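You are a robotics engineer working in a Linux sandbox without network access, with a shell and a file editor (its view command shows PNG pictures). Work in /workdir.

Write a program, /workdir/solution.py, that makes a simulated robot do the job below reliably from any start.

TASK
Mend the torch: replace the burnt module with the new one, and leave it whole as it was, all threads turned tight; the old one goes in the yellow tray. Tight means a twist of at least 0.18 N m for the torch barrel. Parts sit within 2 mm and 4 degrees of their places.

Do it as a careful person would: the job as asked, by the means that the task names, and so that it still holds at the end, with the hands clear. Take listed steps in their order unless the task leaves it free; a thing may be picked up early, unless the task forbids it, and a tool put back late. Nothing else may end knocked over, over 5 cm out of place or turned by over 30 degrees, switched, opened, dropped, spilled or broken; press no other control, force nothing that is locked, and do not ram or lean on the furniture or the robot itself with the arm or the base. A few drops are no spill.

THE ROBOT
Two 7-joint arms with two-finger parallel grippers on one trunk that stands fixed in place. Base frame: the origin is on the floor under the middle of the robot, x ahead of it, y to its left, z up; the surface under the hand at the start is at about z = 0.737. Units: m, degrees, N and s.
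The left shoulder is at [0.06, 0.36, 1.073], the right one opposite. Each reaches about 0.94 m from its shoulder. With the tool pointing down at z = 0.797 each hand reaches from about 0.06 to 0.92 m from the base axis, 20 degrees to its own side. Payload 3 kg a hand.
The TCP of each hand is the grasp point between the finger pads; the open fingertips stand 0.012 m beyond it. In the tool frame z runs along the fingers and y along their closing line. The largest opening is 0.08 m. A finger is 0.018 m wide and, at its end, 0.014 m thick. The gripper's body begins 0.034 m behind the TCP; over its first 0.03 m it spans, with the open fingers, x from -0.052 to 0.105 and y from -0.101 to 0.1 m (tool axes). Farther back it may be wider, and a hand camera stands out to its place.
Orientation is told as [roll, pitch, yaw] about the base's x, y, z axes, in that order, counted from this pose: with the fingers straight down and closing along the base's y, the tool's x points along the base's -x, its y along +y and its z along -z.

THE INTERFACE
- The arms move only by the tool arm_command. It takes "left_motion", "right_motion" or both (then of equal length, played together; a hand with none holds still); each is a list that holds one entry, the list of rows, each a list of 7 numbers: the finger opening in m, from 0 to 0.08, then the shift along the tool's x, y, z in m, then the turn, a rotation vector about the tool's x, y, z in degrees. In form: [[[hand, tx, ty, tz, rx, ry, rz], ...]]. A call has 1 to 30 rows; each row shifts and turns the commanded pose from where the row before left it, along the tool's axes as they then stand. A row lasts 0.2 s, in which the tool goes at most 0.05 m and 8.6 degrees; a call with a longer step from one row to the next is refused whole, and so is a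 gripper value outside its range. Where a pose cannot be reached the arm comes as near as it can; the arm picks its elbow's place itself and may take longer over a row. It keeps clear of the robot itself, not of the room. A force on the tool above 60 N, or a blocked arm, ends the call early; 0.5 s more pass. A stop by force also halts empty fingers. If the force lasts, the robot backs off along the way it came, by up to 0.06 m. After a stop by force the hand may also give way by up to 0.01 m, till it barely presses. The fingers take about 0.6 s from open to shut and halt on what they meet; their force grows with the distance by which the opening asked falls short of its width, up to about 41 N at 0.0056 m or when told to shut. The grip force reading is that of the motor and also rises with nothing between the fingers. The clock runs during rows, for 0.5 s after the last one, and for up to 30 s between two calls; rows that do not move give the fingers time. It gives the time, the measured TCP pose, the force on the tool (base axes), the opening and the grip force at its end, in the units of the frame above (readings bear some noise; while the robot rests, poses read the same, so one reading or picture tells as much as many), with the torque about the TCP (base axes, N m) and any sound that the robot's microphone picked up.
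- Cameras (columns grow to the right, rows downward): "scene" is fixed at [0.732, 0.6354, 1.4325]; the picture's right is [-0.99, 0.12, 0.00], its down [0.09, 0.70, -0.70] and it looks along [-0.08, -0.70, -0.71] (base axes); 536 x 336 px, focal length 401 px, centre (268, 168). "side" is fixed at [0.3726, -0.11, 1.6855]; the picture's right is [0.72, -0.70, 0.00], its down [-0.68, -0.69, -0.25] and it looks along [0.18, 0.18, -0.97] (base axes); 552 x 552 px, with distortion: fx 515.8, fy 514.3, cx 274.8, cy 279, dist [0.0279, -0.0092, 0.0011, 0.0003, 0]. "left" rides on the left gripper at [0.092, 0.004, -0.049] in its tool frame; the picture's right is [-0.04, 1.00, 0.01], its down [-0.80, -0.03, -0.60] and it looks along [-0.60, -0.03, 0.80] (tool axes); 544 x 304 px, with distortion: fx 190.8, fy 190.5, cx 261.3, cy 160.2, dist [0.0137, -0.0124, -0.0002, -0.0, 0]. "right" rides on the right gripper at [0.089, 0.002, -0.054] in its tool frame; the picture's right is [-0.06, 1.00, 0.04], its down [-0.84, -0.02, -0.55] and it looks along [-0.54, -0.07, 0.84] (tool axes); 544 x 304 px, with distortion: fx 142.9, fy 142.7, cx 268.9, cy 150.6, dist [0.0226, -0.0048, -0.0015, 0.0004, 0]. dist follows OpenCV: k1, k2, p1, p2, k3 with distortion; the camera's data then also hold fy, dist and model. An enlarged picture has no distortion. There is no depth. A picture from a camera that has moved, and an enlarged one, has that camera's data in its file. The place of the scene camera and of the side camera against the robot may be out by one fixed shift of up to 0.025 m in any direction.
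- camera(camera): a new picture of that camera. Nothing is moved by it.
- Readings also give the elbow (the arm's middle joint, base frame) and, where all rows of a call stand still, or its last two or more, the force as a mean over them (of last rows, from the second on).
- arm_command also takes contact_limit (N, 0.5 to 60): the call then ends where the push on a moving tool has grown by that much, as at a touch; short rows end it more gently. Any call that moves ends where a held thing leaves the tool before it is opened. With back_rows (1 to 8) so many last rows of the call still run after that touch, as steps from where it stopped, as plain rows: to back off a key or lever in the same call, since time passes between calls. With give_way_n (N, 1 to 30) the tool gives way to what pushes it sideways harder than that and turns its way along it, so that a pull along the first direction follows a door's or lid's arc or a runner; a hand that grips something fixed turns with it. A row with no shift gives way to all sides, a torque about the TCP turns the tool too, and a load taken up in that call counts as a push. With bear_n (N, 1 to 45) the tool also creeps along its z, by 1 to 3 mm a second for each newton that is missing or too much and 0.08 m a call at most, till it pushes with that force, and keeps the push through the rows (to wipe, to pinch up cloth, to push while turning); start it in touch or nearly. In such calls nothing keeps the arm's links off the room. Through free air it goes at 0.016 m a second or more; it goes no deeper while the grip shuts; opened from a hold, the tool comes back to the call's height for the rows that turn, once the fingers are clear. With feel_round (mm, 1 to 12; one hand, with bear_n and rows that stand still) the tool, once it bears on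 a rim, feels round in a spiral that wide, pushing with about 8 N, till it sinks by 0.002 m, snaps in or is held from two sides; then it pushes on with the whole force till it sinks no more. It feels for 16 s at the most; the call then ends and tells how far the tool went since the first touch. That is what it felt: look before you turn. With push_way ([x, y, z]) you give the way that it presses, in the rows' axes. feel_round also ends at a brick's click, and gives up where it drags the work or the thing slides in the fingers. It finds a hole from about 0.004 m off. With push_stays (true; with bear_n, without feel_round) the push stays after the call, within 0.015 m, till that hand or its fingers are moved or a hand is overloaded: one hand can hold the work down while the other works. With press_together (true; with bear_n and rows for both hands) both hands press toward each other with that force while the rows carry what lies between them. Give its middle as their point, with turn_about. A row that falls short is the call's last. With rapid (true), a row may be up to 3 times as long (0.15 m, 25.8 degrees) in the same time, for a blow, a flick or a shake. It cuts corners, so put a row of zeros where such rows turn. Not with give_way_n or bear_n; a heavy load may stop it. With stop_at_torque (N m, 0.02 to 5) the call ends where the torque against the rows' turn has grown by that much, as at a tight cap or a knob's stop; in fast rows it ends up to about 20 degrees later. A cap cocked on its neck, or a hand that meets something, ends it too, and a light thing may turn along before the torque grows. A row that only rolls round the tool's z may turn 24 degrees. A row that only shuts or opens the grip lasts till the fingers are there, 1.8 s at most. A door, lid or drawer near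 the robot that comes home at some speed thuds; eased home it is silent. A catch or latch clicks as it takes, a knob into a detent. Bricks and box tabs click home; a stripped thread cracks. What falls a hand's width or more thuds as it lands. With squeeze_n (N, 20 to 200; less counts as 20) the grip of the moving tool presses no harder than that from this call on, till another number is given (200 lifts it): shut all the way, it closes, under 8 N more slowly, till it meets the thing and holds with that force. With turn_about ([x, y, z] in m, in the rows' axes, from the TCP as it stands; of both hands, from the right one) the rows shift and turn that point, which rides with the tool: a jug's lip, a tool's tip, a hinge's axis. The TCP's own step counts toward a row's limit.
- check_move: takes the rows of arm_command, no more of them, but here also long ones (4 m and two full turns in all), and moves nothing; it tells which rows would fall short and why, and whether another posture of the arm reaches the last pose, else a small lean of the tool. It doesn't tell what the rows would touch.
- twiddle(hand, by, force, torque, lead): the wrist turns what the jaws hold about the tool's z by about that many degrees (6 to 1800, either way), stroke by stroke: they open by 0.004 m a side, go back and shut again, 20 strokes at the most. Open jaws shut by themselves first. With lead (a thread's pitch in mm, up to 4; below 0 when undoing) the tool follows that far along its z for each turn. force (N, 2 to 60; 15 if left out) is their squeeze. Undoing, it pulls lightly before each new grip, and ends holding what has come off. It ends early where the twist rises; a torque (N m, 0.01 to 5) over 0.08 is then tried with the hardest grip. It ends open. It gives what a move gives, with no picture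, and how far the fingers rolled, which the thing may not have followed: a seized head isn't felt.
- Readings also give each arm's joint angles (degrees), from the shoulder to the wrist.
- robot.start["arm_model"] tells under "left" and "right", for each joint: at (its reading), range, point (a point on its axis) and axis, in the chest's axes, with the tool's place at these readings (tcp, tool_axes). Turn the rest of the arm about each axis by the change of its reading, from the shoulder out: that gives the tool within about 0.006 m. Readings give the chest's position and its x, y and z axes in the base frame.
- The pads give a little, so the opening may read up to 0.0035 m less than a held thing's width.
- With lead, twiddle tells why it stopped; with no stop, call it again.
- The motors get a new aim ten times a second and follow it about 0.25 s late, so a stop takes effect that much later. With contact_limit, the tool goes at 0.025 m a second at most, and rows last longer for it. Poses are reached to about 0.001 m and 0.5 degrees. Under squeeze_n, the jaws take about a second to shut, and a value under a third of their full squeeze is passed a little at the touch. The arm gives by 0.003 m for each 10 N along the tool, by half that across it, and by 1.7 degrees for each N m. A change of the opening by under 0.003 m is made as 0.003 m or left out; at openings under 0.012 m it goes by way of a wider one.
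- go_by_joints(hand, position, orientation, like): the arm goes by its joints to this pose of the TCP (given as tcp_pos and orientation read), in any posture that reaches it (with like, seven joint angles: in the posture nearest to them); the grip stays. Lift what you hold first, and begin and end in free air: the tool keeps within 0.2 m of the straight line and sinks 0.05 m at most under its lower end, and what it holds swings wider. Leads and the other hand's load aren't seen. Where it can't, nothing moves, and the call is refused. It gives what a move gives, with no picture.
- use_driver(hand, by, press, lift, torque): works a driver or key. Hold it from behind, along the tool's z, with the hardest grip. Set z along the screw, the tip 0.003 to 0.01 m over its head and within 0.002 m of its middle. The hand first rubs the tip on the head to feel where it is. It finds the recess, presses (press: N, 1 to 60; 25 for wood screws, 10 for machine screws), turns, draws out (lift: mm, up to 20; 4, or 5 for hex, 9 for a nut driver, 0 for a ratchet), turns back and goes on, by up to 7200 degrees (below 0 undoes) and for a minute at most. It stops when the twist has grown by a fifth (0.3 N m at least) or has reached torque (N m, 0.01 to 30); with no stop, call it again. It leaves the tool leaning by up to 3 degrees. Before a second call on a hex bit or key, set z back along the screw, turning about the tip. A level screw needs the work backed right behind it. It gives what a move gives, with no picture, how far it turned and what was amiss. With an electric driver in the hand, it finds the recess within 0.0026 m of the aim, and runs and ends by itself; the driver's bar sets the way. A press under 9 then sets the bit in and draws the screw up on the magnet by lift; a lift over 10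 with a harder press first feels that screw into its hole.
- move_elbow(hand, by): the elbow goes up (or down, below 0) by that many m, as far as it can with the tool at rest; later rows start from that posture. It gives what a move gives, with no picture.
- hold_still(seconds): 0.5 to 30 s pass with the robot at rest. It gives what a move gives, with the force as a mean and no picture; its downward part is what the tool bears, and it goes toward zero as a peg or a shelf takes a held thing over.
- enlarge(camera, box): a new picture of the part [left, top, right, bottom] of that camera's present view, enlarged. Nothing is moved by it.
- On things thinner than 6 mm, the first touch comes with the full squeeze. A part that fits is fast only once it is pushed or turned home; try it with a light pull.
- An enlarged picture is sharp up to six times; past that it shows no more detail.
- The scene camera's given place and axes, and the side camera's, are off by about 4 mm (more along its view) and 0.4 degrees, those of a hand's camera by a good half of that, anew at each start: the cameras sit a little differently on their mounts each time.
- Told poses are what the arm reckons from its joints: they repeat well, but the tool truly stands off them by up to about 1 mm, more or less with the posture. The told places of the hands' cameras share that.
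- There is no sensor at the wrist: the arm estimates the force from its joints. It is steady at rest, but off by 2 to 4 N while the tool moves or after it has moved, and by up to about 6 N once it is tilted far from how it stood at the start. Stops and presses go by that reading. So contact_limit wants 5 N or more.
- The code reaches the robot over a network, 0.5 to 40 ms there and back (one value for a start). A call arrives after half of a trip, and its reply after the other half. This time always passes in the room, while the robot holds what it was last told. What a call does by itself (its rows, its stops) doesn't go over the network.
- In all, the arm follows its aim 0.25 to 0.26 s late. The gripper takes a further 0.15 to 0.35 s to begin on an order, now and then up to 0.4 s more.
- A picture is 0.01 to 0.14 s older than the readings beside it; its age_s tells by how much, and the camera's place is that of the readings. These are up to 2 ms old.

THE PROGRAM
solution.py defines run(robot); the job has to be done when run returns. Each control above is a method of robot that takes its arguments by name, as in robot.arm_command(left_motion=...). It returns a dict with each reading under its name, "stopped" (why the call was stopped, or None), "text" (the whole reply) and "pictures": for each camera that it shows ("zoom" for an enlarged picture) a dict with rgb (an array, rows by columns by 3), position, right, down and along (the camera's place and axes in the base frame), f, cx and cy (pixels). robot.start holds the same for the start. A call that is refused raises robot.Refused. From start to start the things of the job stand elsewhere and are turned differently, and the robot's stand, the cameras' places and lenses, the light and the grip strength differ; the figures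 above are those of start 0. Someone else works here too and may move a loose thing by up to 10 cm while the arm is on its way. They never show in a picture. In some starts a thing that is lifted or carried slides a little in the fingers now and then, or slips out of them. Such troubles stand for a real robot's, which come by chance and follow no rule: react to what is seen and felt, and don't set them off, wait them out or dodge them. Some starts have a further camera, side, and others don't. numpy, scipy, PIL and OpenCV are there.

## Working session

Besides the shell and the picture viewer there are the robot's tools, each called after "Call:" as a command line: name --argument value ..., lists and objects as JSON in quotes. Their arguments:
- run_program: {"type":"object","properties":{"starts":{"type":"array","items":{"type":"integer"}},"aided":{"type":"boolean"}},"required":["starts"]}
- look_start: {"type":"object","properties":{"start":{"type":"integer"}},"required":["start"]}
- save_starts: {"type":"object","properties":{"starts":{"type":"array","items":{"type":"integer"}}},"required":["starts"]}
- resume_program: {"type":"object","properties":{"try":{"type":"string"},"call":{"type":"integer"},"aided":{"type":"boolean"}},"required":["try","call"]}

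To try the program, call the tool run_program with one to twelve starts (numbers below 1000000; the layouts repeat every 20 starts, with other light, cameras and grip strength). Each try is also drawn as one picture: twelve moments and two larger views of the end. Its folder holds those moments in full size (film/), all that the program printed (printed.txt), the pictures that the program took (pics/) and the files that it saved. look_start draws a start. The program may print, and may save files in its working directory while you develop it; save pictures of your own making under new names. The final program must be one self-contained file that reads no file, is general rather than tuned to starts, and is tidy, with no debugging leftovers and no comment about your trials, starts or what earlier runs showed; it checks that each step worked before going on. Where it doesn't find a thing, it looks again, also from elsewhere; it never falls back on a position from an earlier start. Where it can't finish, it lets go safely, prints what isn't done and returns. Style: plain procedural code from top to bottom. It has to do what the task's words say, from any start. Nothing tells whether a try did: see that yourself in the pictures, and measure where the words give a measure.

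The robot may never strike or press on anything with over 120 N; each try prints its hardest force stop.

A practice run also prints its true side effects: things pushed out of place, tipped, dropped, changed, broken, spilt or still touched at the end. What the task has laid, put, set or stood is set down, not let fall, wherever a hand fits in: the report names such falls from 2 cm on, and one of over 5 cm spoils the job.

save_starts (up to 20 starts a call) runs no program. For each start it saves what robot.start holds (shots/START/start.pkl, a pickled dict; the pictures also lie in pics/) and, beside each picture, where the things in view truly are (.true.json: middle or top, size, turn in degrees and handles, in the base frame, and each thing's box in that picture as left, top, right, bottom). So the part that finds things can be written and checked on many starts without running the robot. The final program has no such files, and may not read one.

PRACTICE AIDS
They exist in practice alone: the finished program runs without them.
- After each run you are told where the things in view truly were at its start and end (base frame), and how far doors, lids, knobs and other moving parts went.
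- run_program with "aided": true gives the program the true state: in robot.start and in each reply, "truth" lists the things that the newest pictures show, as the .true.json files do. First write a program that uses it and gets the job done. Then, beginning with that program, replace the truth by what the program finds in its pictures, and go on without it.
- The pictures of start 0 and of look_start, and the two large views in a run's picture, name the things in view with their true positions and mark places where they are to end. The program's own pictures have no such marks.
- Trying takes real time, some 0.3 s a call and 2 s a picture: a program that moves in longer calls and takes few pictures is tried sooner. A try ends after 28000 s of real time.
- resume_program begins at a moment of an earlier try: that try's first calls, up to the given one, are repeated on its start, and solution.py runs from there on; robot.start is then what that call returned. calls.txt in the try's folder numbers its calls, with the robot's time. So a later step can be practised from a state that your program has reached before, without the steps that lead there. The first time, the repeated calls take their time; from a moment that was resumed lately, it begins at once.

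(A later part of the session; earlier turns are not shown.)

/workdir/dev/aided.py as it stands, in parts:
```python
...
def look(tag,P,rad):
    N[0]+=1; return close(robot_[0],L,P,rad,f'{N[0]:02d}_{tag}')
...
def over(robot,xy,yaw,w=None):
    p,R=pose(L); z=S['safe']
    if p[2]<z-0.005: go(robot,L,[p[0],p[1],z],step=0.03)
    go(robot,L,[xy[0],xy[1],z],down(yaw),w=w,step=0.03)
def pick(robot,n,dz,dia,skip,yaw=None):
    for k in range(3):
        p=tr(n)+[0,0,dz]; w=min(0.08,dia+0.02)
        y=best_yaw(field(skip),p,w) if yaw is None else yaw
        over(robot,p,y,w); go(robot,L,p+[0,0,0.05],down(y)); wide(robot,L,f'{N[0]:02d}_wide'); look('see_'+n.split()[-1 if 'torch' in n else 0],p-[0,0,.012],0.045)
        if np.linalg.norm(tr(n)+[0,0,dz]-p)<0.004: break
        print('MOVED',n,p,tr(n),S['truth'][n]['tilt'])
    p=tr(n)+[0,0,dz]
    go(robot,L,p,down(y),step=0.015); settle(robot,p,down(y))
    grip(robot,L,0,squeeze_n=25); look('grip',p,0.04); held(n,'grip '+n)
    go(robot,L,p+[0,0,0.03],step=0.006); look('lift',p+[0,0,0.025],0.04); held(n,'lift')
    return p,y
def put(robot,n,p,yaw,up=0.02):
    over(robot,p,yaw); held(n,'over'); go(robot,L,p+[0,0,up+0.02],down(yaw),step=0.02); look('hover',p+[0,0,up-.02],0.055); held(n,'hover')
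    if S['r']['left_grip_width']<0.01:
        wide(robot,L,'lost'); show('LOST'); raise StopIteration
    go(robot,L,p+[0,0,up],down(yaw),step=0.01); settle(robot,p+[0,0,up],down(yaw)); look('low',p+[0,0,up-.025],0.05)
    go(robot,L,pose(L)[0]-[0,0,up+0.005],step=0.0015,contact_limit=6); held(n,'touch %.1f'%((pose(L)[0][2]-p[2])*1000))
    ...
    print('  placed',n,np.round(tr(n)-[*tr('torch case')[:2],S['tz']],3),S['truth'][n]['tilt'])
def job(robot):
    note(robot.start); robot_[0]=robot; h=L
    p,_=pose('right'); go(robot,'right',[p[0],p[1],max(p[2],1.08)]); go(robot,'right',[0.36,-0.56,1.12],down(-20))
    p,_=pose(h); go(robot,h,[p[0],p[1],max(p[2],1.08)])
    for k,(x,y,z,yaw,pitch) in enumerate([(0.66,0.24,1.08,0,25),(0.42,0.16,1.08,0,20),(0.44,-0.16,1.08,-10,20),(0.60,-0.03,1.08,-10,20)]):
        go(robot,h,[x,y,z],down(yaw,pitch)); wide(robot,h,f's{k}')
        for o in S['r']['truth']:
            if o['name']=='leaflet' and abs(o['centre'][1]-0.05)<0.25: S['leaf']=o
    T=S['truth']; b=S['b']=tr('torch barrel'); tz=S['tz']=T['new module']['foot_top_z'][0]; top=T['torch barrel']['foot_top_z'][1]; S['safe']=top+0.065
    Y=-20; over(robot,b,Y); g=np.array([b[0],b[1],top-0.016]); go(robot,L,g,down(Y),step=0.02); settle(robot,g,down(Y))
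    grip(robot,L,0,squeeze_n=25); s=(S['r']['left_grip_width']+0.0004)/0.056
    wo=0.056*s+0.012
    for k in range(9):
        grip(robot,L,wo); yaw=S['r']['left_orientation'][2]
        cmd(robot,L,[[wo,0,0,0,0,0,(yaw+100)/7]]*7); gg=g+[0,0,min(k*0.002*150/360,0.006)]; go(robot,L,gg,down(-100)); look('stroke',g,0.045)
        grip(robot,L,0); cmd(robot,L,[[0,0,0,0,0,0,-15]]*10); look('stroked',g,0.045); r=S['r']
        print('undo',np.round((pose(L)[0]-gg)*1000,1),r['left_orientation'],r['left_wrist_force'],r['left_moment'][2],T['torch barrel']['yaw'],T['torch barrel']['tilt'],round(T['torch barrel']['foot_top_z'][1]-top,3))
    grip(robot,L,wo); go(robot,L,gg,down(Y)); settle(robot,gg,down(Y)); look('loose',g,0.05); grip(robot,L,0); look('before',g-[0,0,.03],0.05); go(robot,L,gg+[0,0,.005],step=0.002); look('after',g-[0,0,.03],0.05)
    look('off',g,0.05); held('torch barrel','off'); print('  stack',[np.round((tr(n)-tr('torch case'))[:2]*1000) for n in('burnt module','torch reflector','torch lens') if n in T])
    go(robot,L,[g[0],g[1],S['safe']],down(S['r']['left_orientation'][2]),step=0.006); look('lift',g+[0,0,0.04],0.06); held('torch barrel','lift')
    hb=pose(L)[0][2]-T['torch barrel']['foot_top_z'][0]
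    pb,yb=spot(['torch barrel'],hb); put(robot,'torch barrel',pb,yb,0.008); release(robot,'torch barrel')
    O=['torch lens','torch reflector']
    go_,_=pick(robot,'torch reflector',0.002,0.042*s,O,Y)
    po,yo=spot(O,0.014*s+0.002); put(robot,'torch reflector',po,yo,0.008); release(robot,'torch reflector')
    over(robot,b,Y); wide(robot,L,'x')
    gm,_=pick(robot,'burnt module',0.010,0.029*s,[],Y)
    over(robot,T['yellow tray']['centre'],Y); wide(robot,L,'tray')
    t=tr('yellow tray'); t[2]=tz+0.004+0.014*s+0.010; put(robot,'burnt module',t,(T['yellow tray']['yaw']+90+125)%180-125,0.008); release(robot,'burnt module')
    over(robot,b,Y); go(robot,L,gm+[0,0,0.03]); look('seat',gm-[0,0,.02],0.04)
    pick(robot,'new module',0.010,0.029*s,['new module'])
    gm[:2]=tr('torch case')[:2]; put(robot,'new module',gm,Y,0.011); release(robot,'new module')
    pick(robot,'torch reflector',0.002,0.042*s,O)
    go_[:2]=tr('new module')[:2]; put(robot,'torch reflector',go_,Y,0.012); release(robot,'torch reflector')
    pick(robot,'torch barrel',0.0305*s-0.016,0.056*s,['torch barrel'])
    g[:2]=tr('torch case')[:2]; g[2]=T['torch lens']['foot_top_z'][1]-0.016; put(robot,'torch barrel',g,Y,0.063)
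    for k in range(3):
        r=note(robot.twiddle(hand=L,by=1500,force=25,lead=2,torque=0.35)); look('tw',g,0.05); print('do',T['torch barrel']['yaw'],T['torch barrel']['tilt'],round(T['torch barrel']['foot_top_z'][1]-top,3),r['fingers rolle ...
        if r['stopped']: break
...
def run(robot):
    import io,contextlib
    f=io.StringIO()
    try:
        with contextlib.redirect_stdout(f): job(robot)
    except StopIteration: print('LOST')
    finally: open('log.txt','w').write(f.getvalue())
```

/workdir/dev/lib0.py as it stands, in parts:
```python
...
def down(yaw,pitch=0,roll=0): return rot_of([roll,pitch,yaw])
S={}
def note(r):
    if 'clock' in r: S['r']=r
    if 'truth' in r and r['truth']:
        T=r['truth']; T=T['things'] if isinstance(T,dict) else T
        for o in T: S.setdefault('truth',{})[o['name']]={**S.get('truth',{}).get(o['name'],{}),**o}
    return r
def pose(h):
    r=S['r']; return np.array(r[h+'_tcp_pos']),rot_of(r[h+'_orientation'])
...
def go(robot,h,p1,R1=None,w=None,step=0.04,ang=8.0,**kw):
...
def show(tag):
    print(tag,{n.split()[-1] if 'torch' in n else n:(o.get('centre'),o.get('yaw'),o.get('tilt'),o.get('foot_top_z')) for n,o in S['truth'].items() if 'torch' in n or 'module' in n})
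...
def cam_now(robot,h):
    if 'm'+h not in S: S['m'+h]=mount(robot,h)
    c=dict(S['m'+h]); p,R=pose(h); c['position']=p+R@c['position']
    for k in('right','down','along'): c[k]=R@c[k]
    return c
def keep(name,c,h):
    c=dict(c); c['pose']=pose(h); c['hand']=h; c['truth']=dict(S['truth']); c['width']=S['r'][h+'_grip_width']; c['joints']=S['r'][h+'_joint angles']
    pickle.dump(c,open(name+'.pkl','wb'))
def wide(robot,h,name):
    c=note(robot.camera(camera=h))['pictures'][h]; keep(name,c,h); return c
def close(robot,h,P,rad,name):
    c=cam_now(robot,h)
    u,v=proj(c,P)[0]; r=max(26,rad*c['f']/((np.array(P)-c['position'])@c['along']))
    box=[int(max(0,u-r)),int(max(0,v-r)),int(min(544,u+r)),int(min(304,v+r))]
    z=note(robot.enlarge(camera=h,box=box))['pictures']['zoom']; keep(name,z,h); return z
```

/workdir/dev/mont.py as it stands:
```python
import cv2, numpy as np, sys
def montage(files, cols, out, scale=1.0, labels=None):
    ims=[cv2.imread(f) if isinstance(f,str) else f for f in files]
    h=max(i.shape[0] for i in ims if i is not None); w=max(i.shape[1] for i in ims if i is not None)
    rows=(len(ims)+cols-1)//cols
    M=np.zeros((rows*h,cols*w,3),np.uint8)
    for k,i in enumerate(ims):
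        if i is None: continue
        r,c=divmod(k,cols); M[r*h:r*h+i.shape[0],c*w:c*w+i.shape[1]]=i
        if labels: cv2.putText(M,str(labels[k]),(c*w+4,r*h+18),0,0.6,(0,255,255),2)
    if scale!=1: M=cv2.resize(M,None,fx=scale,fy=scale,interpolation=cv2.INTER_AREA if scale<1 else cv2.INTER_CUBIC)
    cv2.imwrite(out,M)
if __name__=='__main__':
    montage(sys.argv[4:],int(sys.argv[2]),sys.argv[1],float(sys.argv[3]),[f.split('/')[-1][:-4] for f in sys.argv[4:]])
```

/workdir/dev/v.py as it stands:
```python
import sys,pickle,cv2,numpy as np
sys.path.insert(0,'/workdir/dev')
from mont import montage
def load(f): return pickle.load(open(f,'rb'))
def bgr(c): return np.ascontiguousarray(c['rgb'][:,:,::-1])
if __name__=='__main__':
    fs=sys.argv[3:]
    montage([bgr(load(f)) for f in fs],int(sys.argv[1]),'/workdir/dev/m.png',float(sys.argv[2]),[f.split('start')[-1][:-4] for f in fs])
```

View /workdir/dev/m1.png

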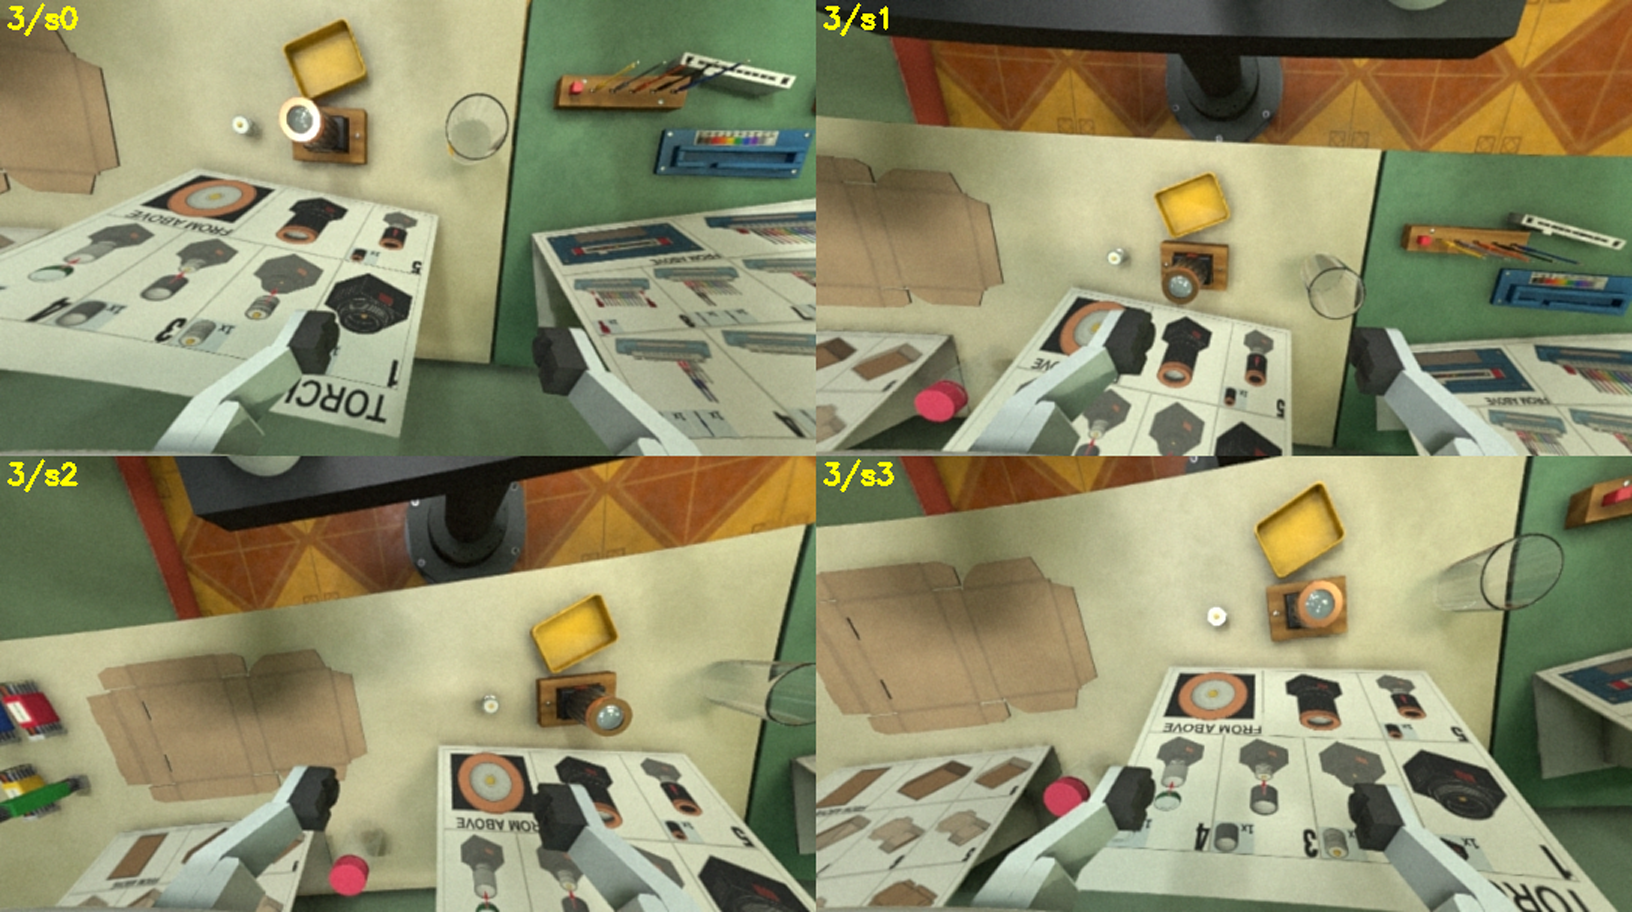

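```bash
cd /workdir && python3 dev/v.py 4 0.85 runs/011_start3/{01_stroke,02_stroked,19_loose,20_before,21_after,23_lift,24_hover,25_low,26_left,27_see_reflector,28_grip,29_lift,30_hover,31_low,32_left,33_see_burnt}.pkl && cp dev/m.png dev/m1.png; python3 dev/v.py 4 0.85 runs/011_start3/{34_grip,35_lift,37_low,38_left,39_seat,40_see_new,41_grip,42_lift,43_hover,44_low,45_left,46_see_reflector,49_hover,50_low,51_left,52_see_barrel,55_hover,56_low,57_tw,58_left}.pkl && cp dev/m.png dev/m2.png
```

```text
(no output)
```

View /workdir/dev/m1.png

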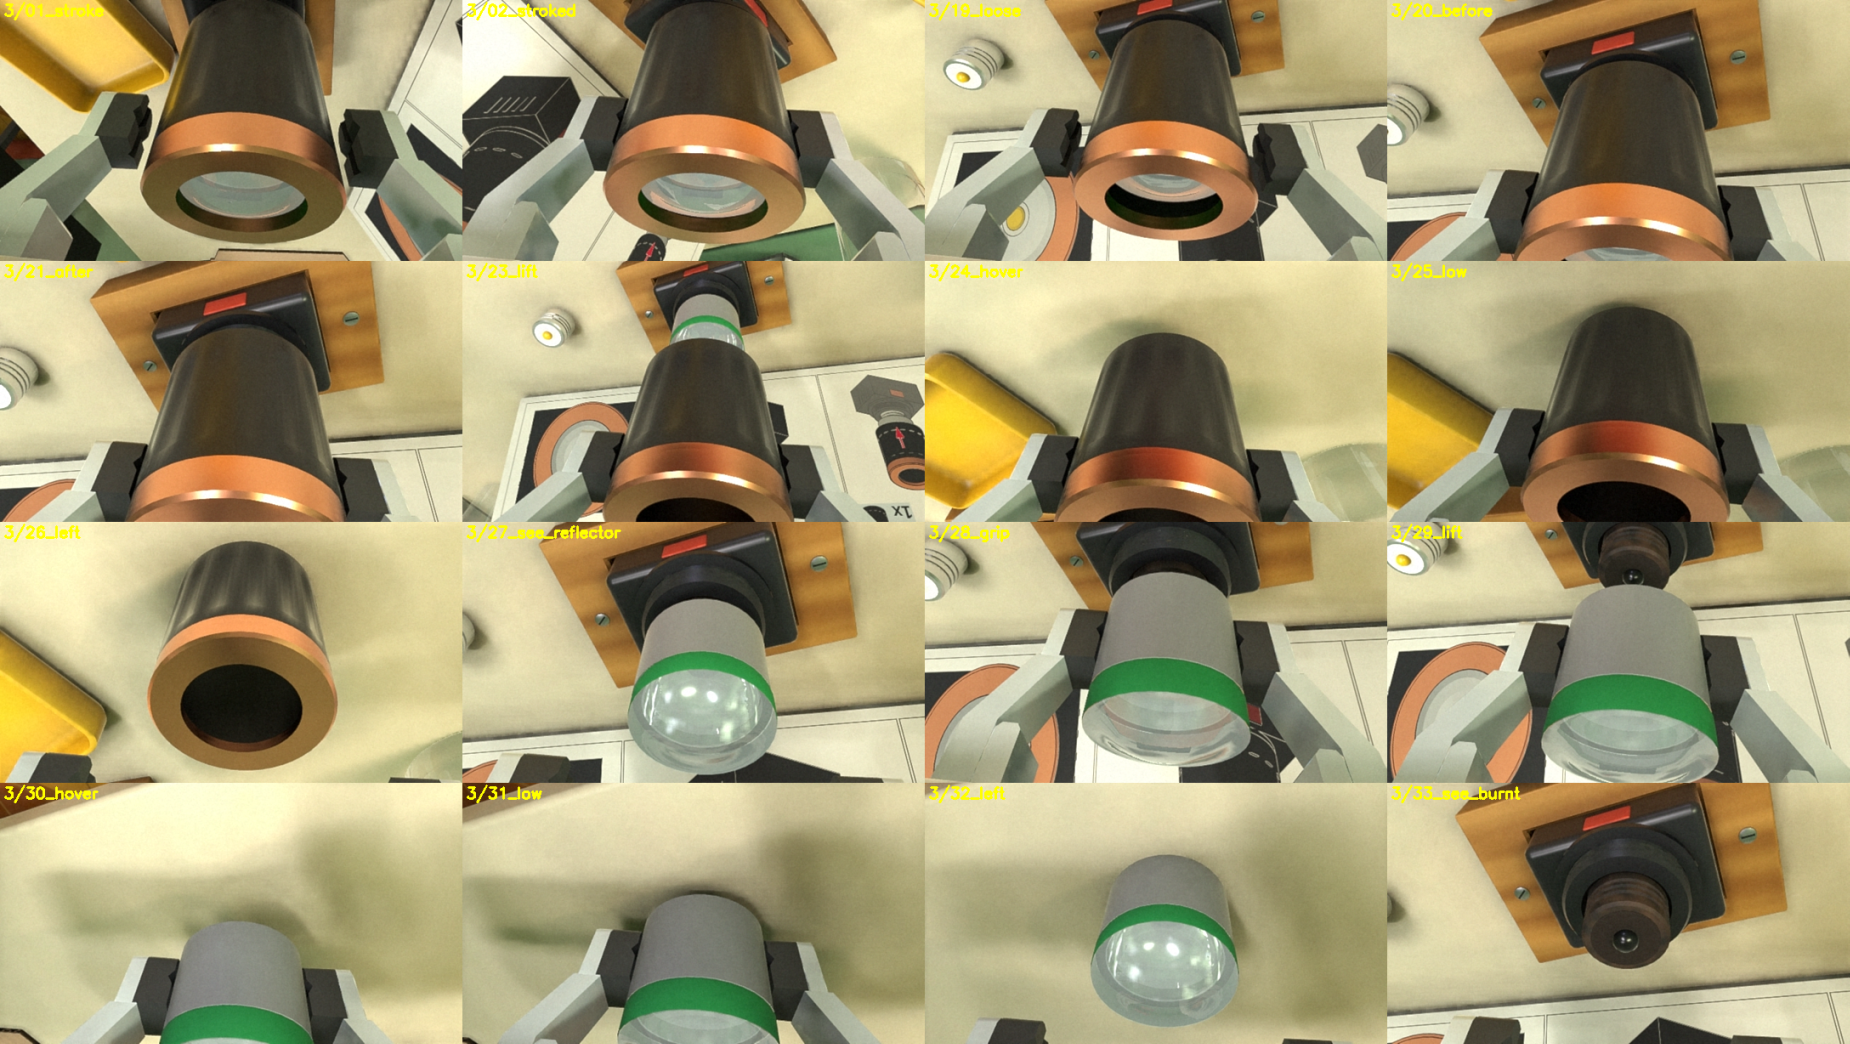

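View /workdir/dev/m2.png

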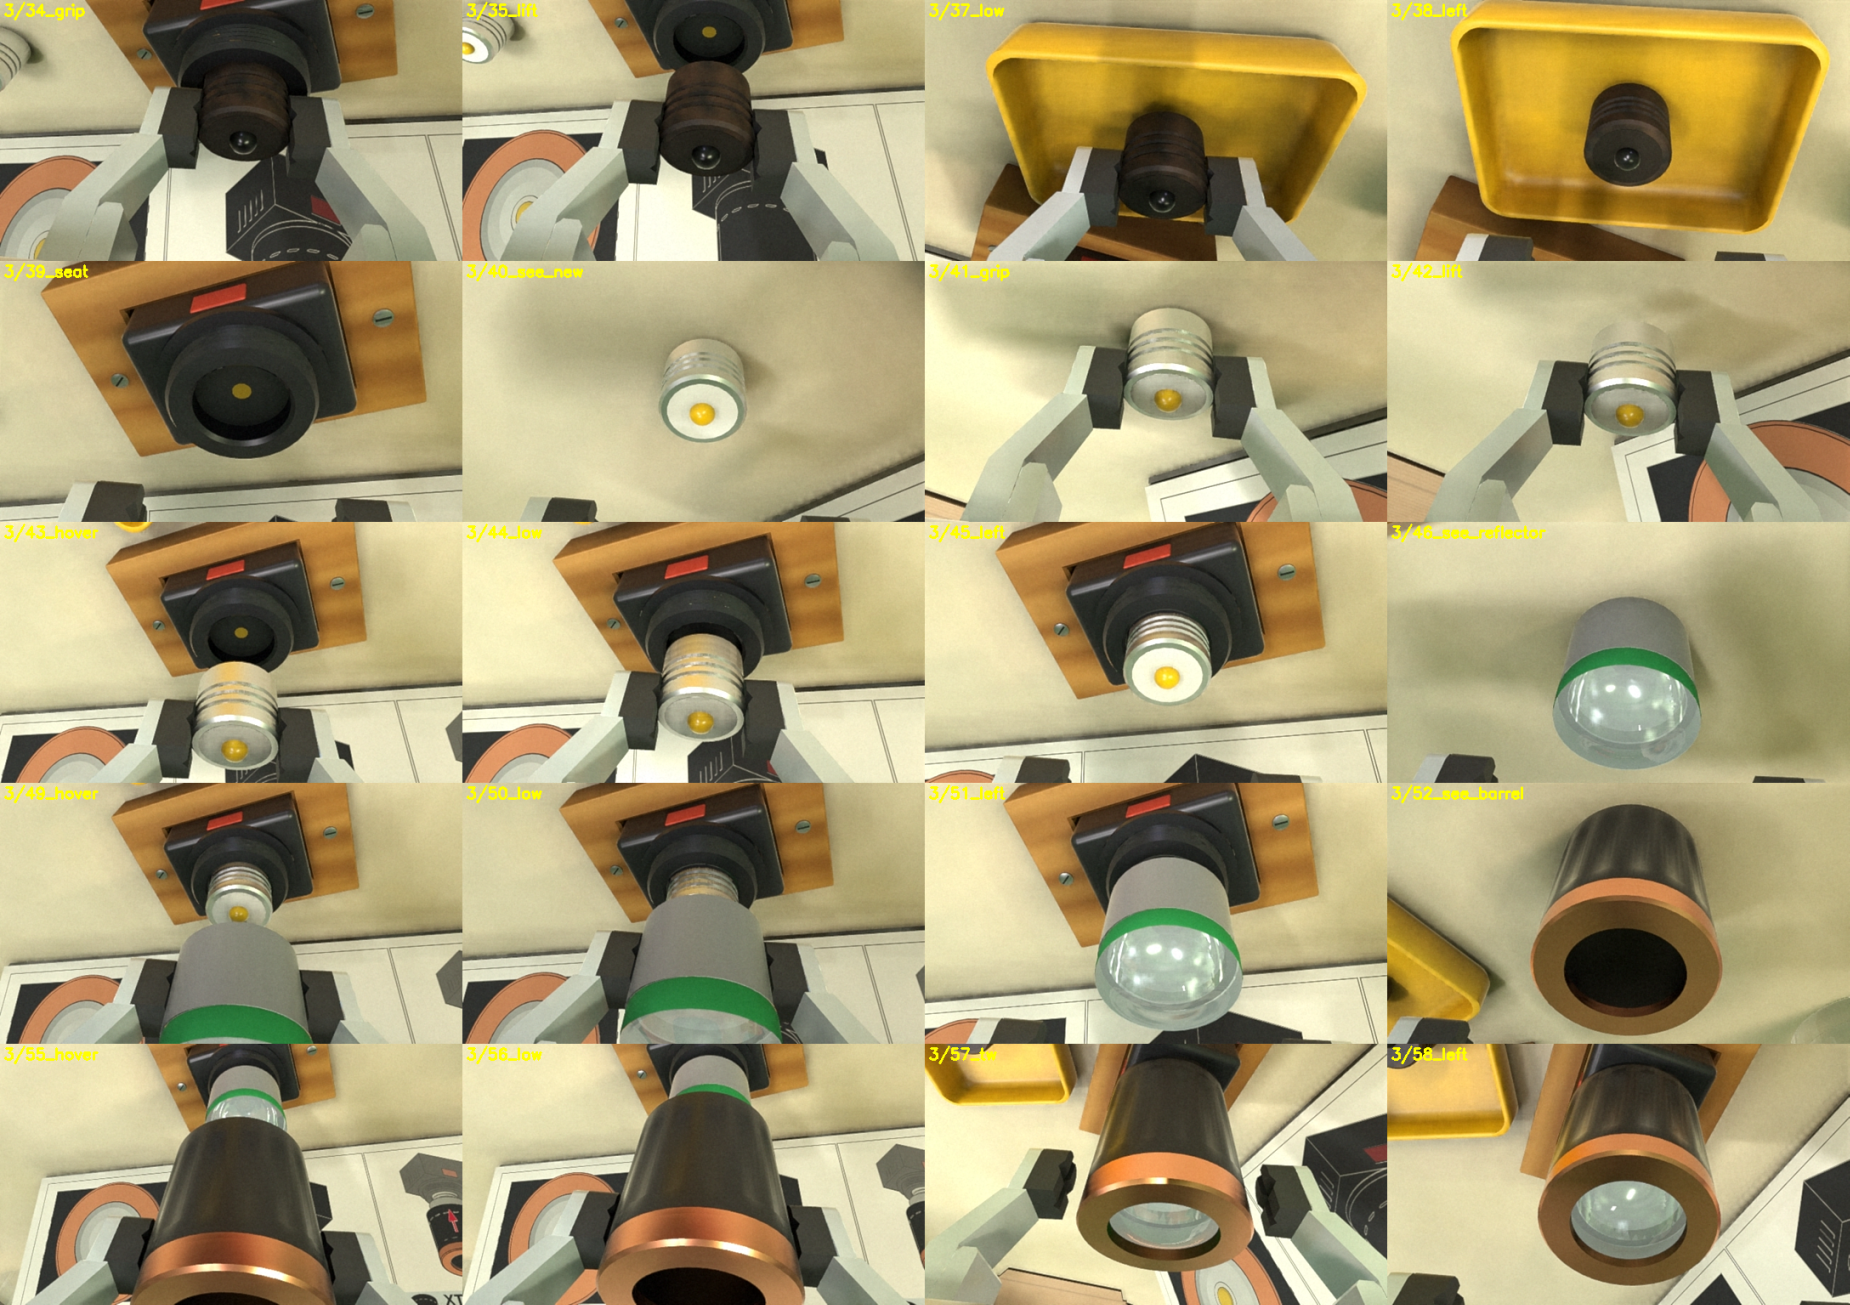

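```bash
cd /workdir && python3 - <<'E'
s=open('dev/aided.py').read()
s=s.replace("; look('stroke',g,0.045)","").replace("; look('stroked',g,0.045)","")
s=s.replace("def job(robot):","""def broad(robot,name,f=290):
    c=cam_now(robot,L); a=272*c['f']/f; b=152*c['f']/f; v=max(b,c['cy']-0.15*c['f'])
    z=note(robot.enlarge(camera=L,box=[int(max(0,c['cx']-a)),int(v-b),int(min(544,c['cx']+a)),int(v+b)]))['pictures']['zoom']; keep(name,z,L)
def search(robot,tag):
    b=S['b']; p=pose(L)[0]; go(robot,L,[p[0],p[1],1.06])
    for k,(x,y) in enumerate([(-0.14,0.1),(-0.12,-0.15),(0.02,-0.05)]):
        go(robot,L,[b[0]+x,b[1]+y,1.06],down(-10,20)); broad(robot,f'{tag}{k}')
def job(robot):""")
s=s.replace("wide(robot,h,f's{k}')\n","broad(robot,f'z{k}'); wide(robot,h,f's{k}')\n")
s=s.replace("    Y=-20; over(robot,b,Y); g=","""    over(robot,b,-20); B=np.array([b[0],b[1],top])
    for k,(yaw,pitch,dz) in enumerate([(-20,25,0.06),(50,0,0.035),(-30,0,0.035),(-110,0,0.035)]):
        go(robot,L,B+[0,0,dz],down(yaw,pitch)); close(robot,L,B-[0,0,.025],0.052,f'c{k}')
    Y=-20; go(robot,L,B+[0,0,.035],down(Y)); g=""")
s=s.replace("wide(robot,L,f'{N[0]:02d}_wide'); look('see_'","(wide(robot,L,f'{N[0]:02d}_wide') if yaw is None else 0); look('see_'")
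s=s.replace("    pick(robot,'new module'","    search(robot,'m'); pick(robot,'new module'")
s=s.replace("; look('grip',p,0.04)","; look('grip',p-[0,0,.008],0.05)").replace("look('lift',p+[0,0,0.025],0.04)","look('lift',p+[0,0,0.022],0.05)")
s=s.replace("look('hover',p+[0,0,up-.02],0.055)","look('hover',p+[0,0,up],0.07)").replace("look('low',p+[0,0,up-.025],0.05)","look('low',p+[0,0,up-.012],0.05)")
s=s.replace("    look('off',g,0.05); held","    held").replace("look('loose',g,0.05); ","")
s=s.replace("    except StopIteration: print('LOST')","""    except StopIteration:
        print('LOST')
        with contextlib.redirect_stdout(f):
            S['wleft']=0.08; search(robot,'d'); show('DROPPED')""")
open('dev/aided.py','w').write(s)
E
cat dev/lib0.py dev/aided.py > solution.py; python3 -c "import solution"; df -h /workdir | tail -1
```

```text
/dev/vda        252G  2.2G   79G   3% /
```

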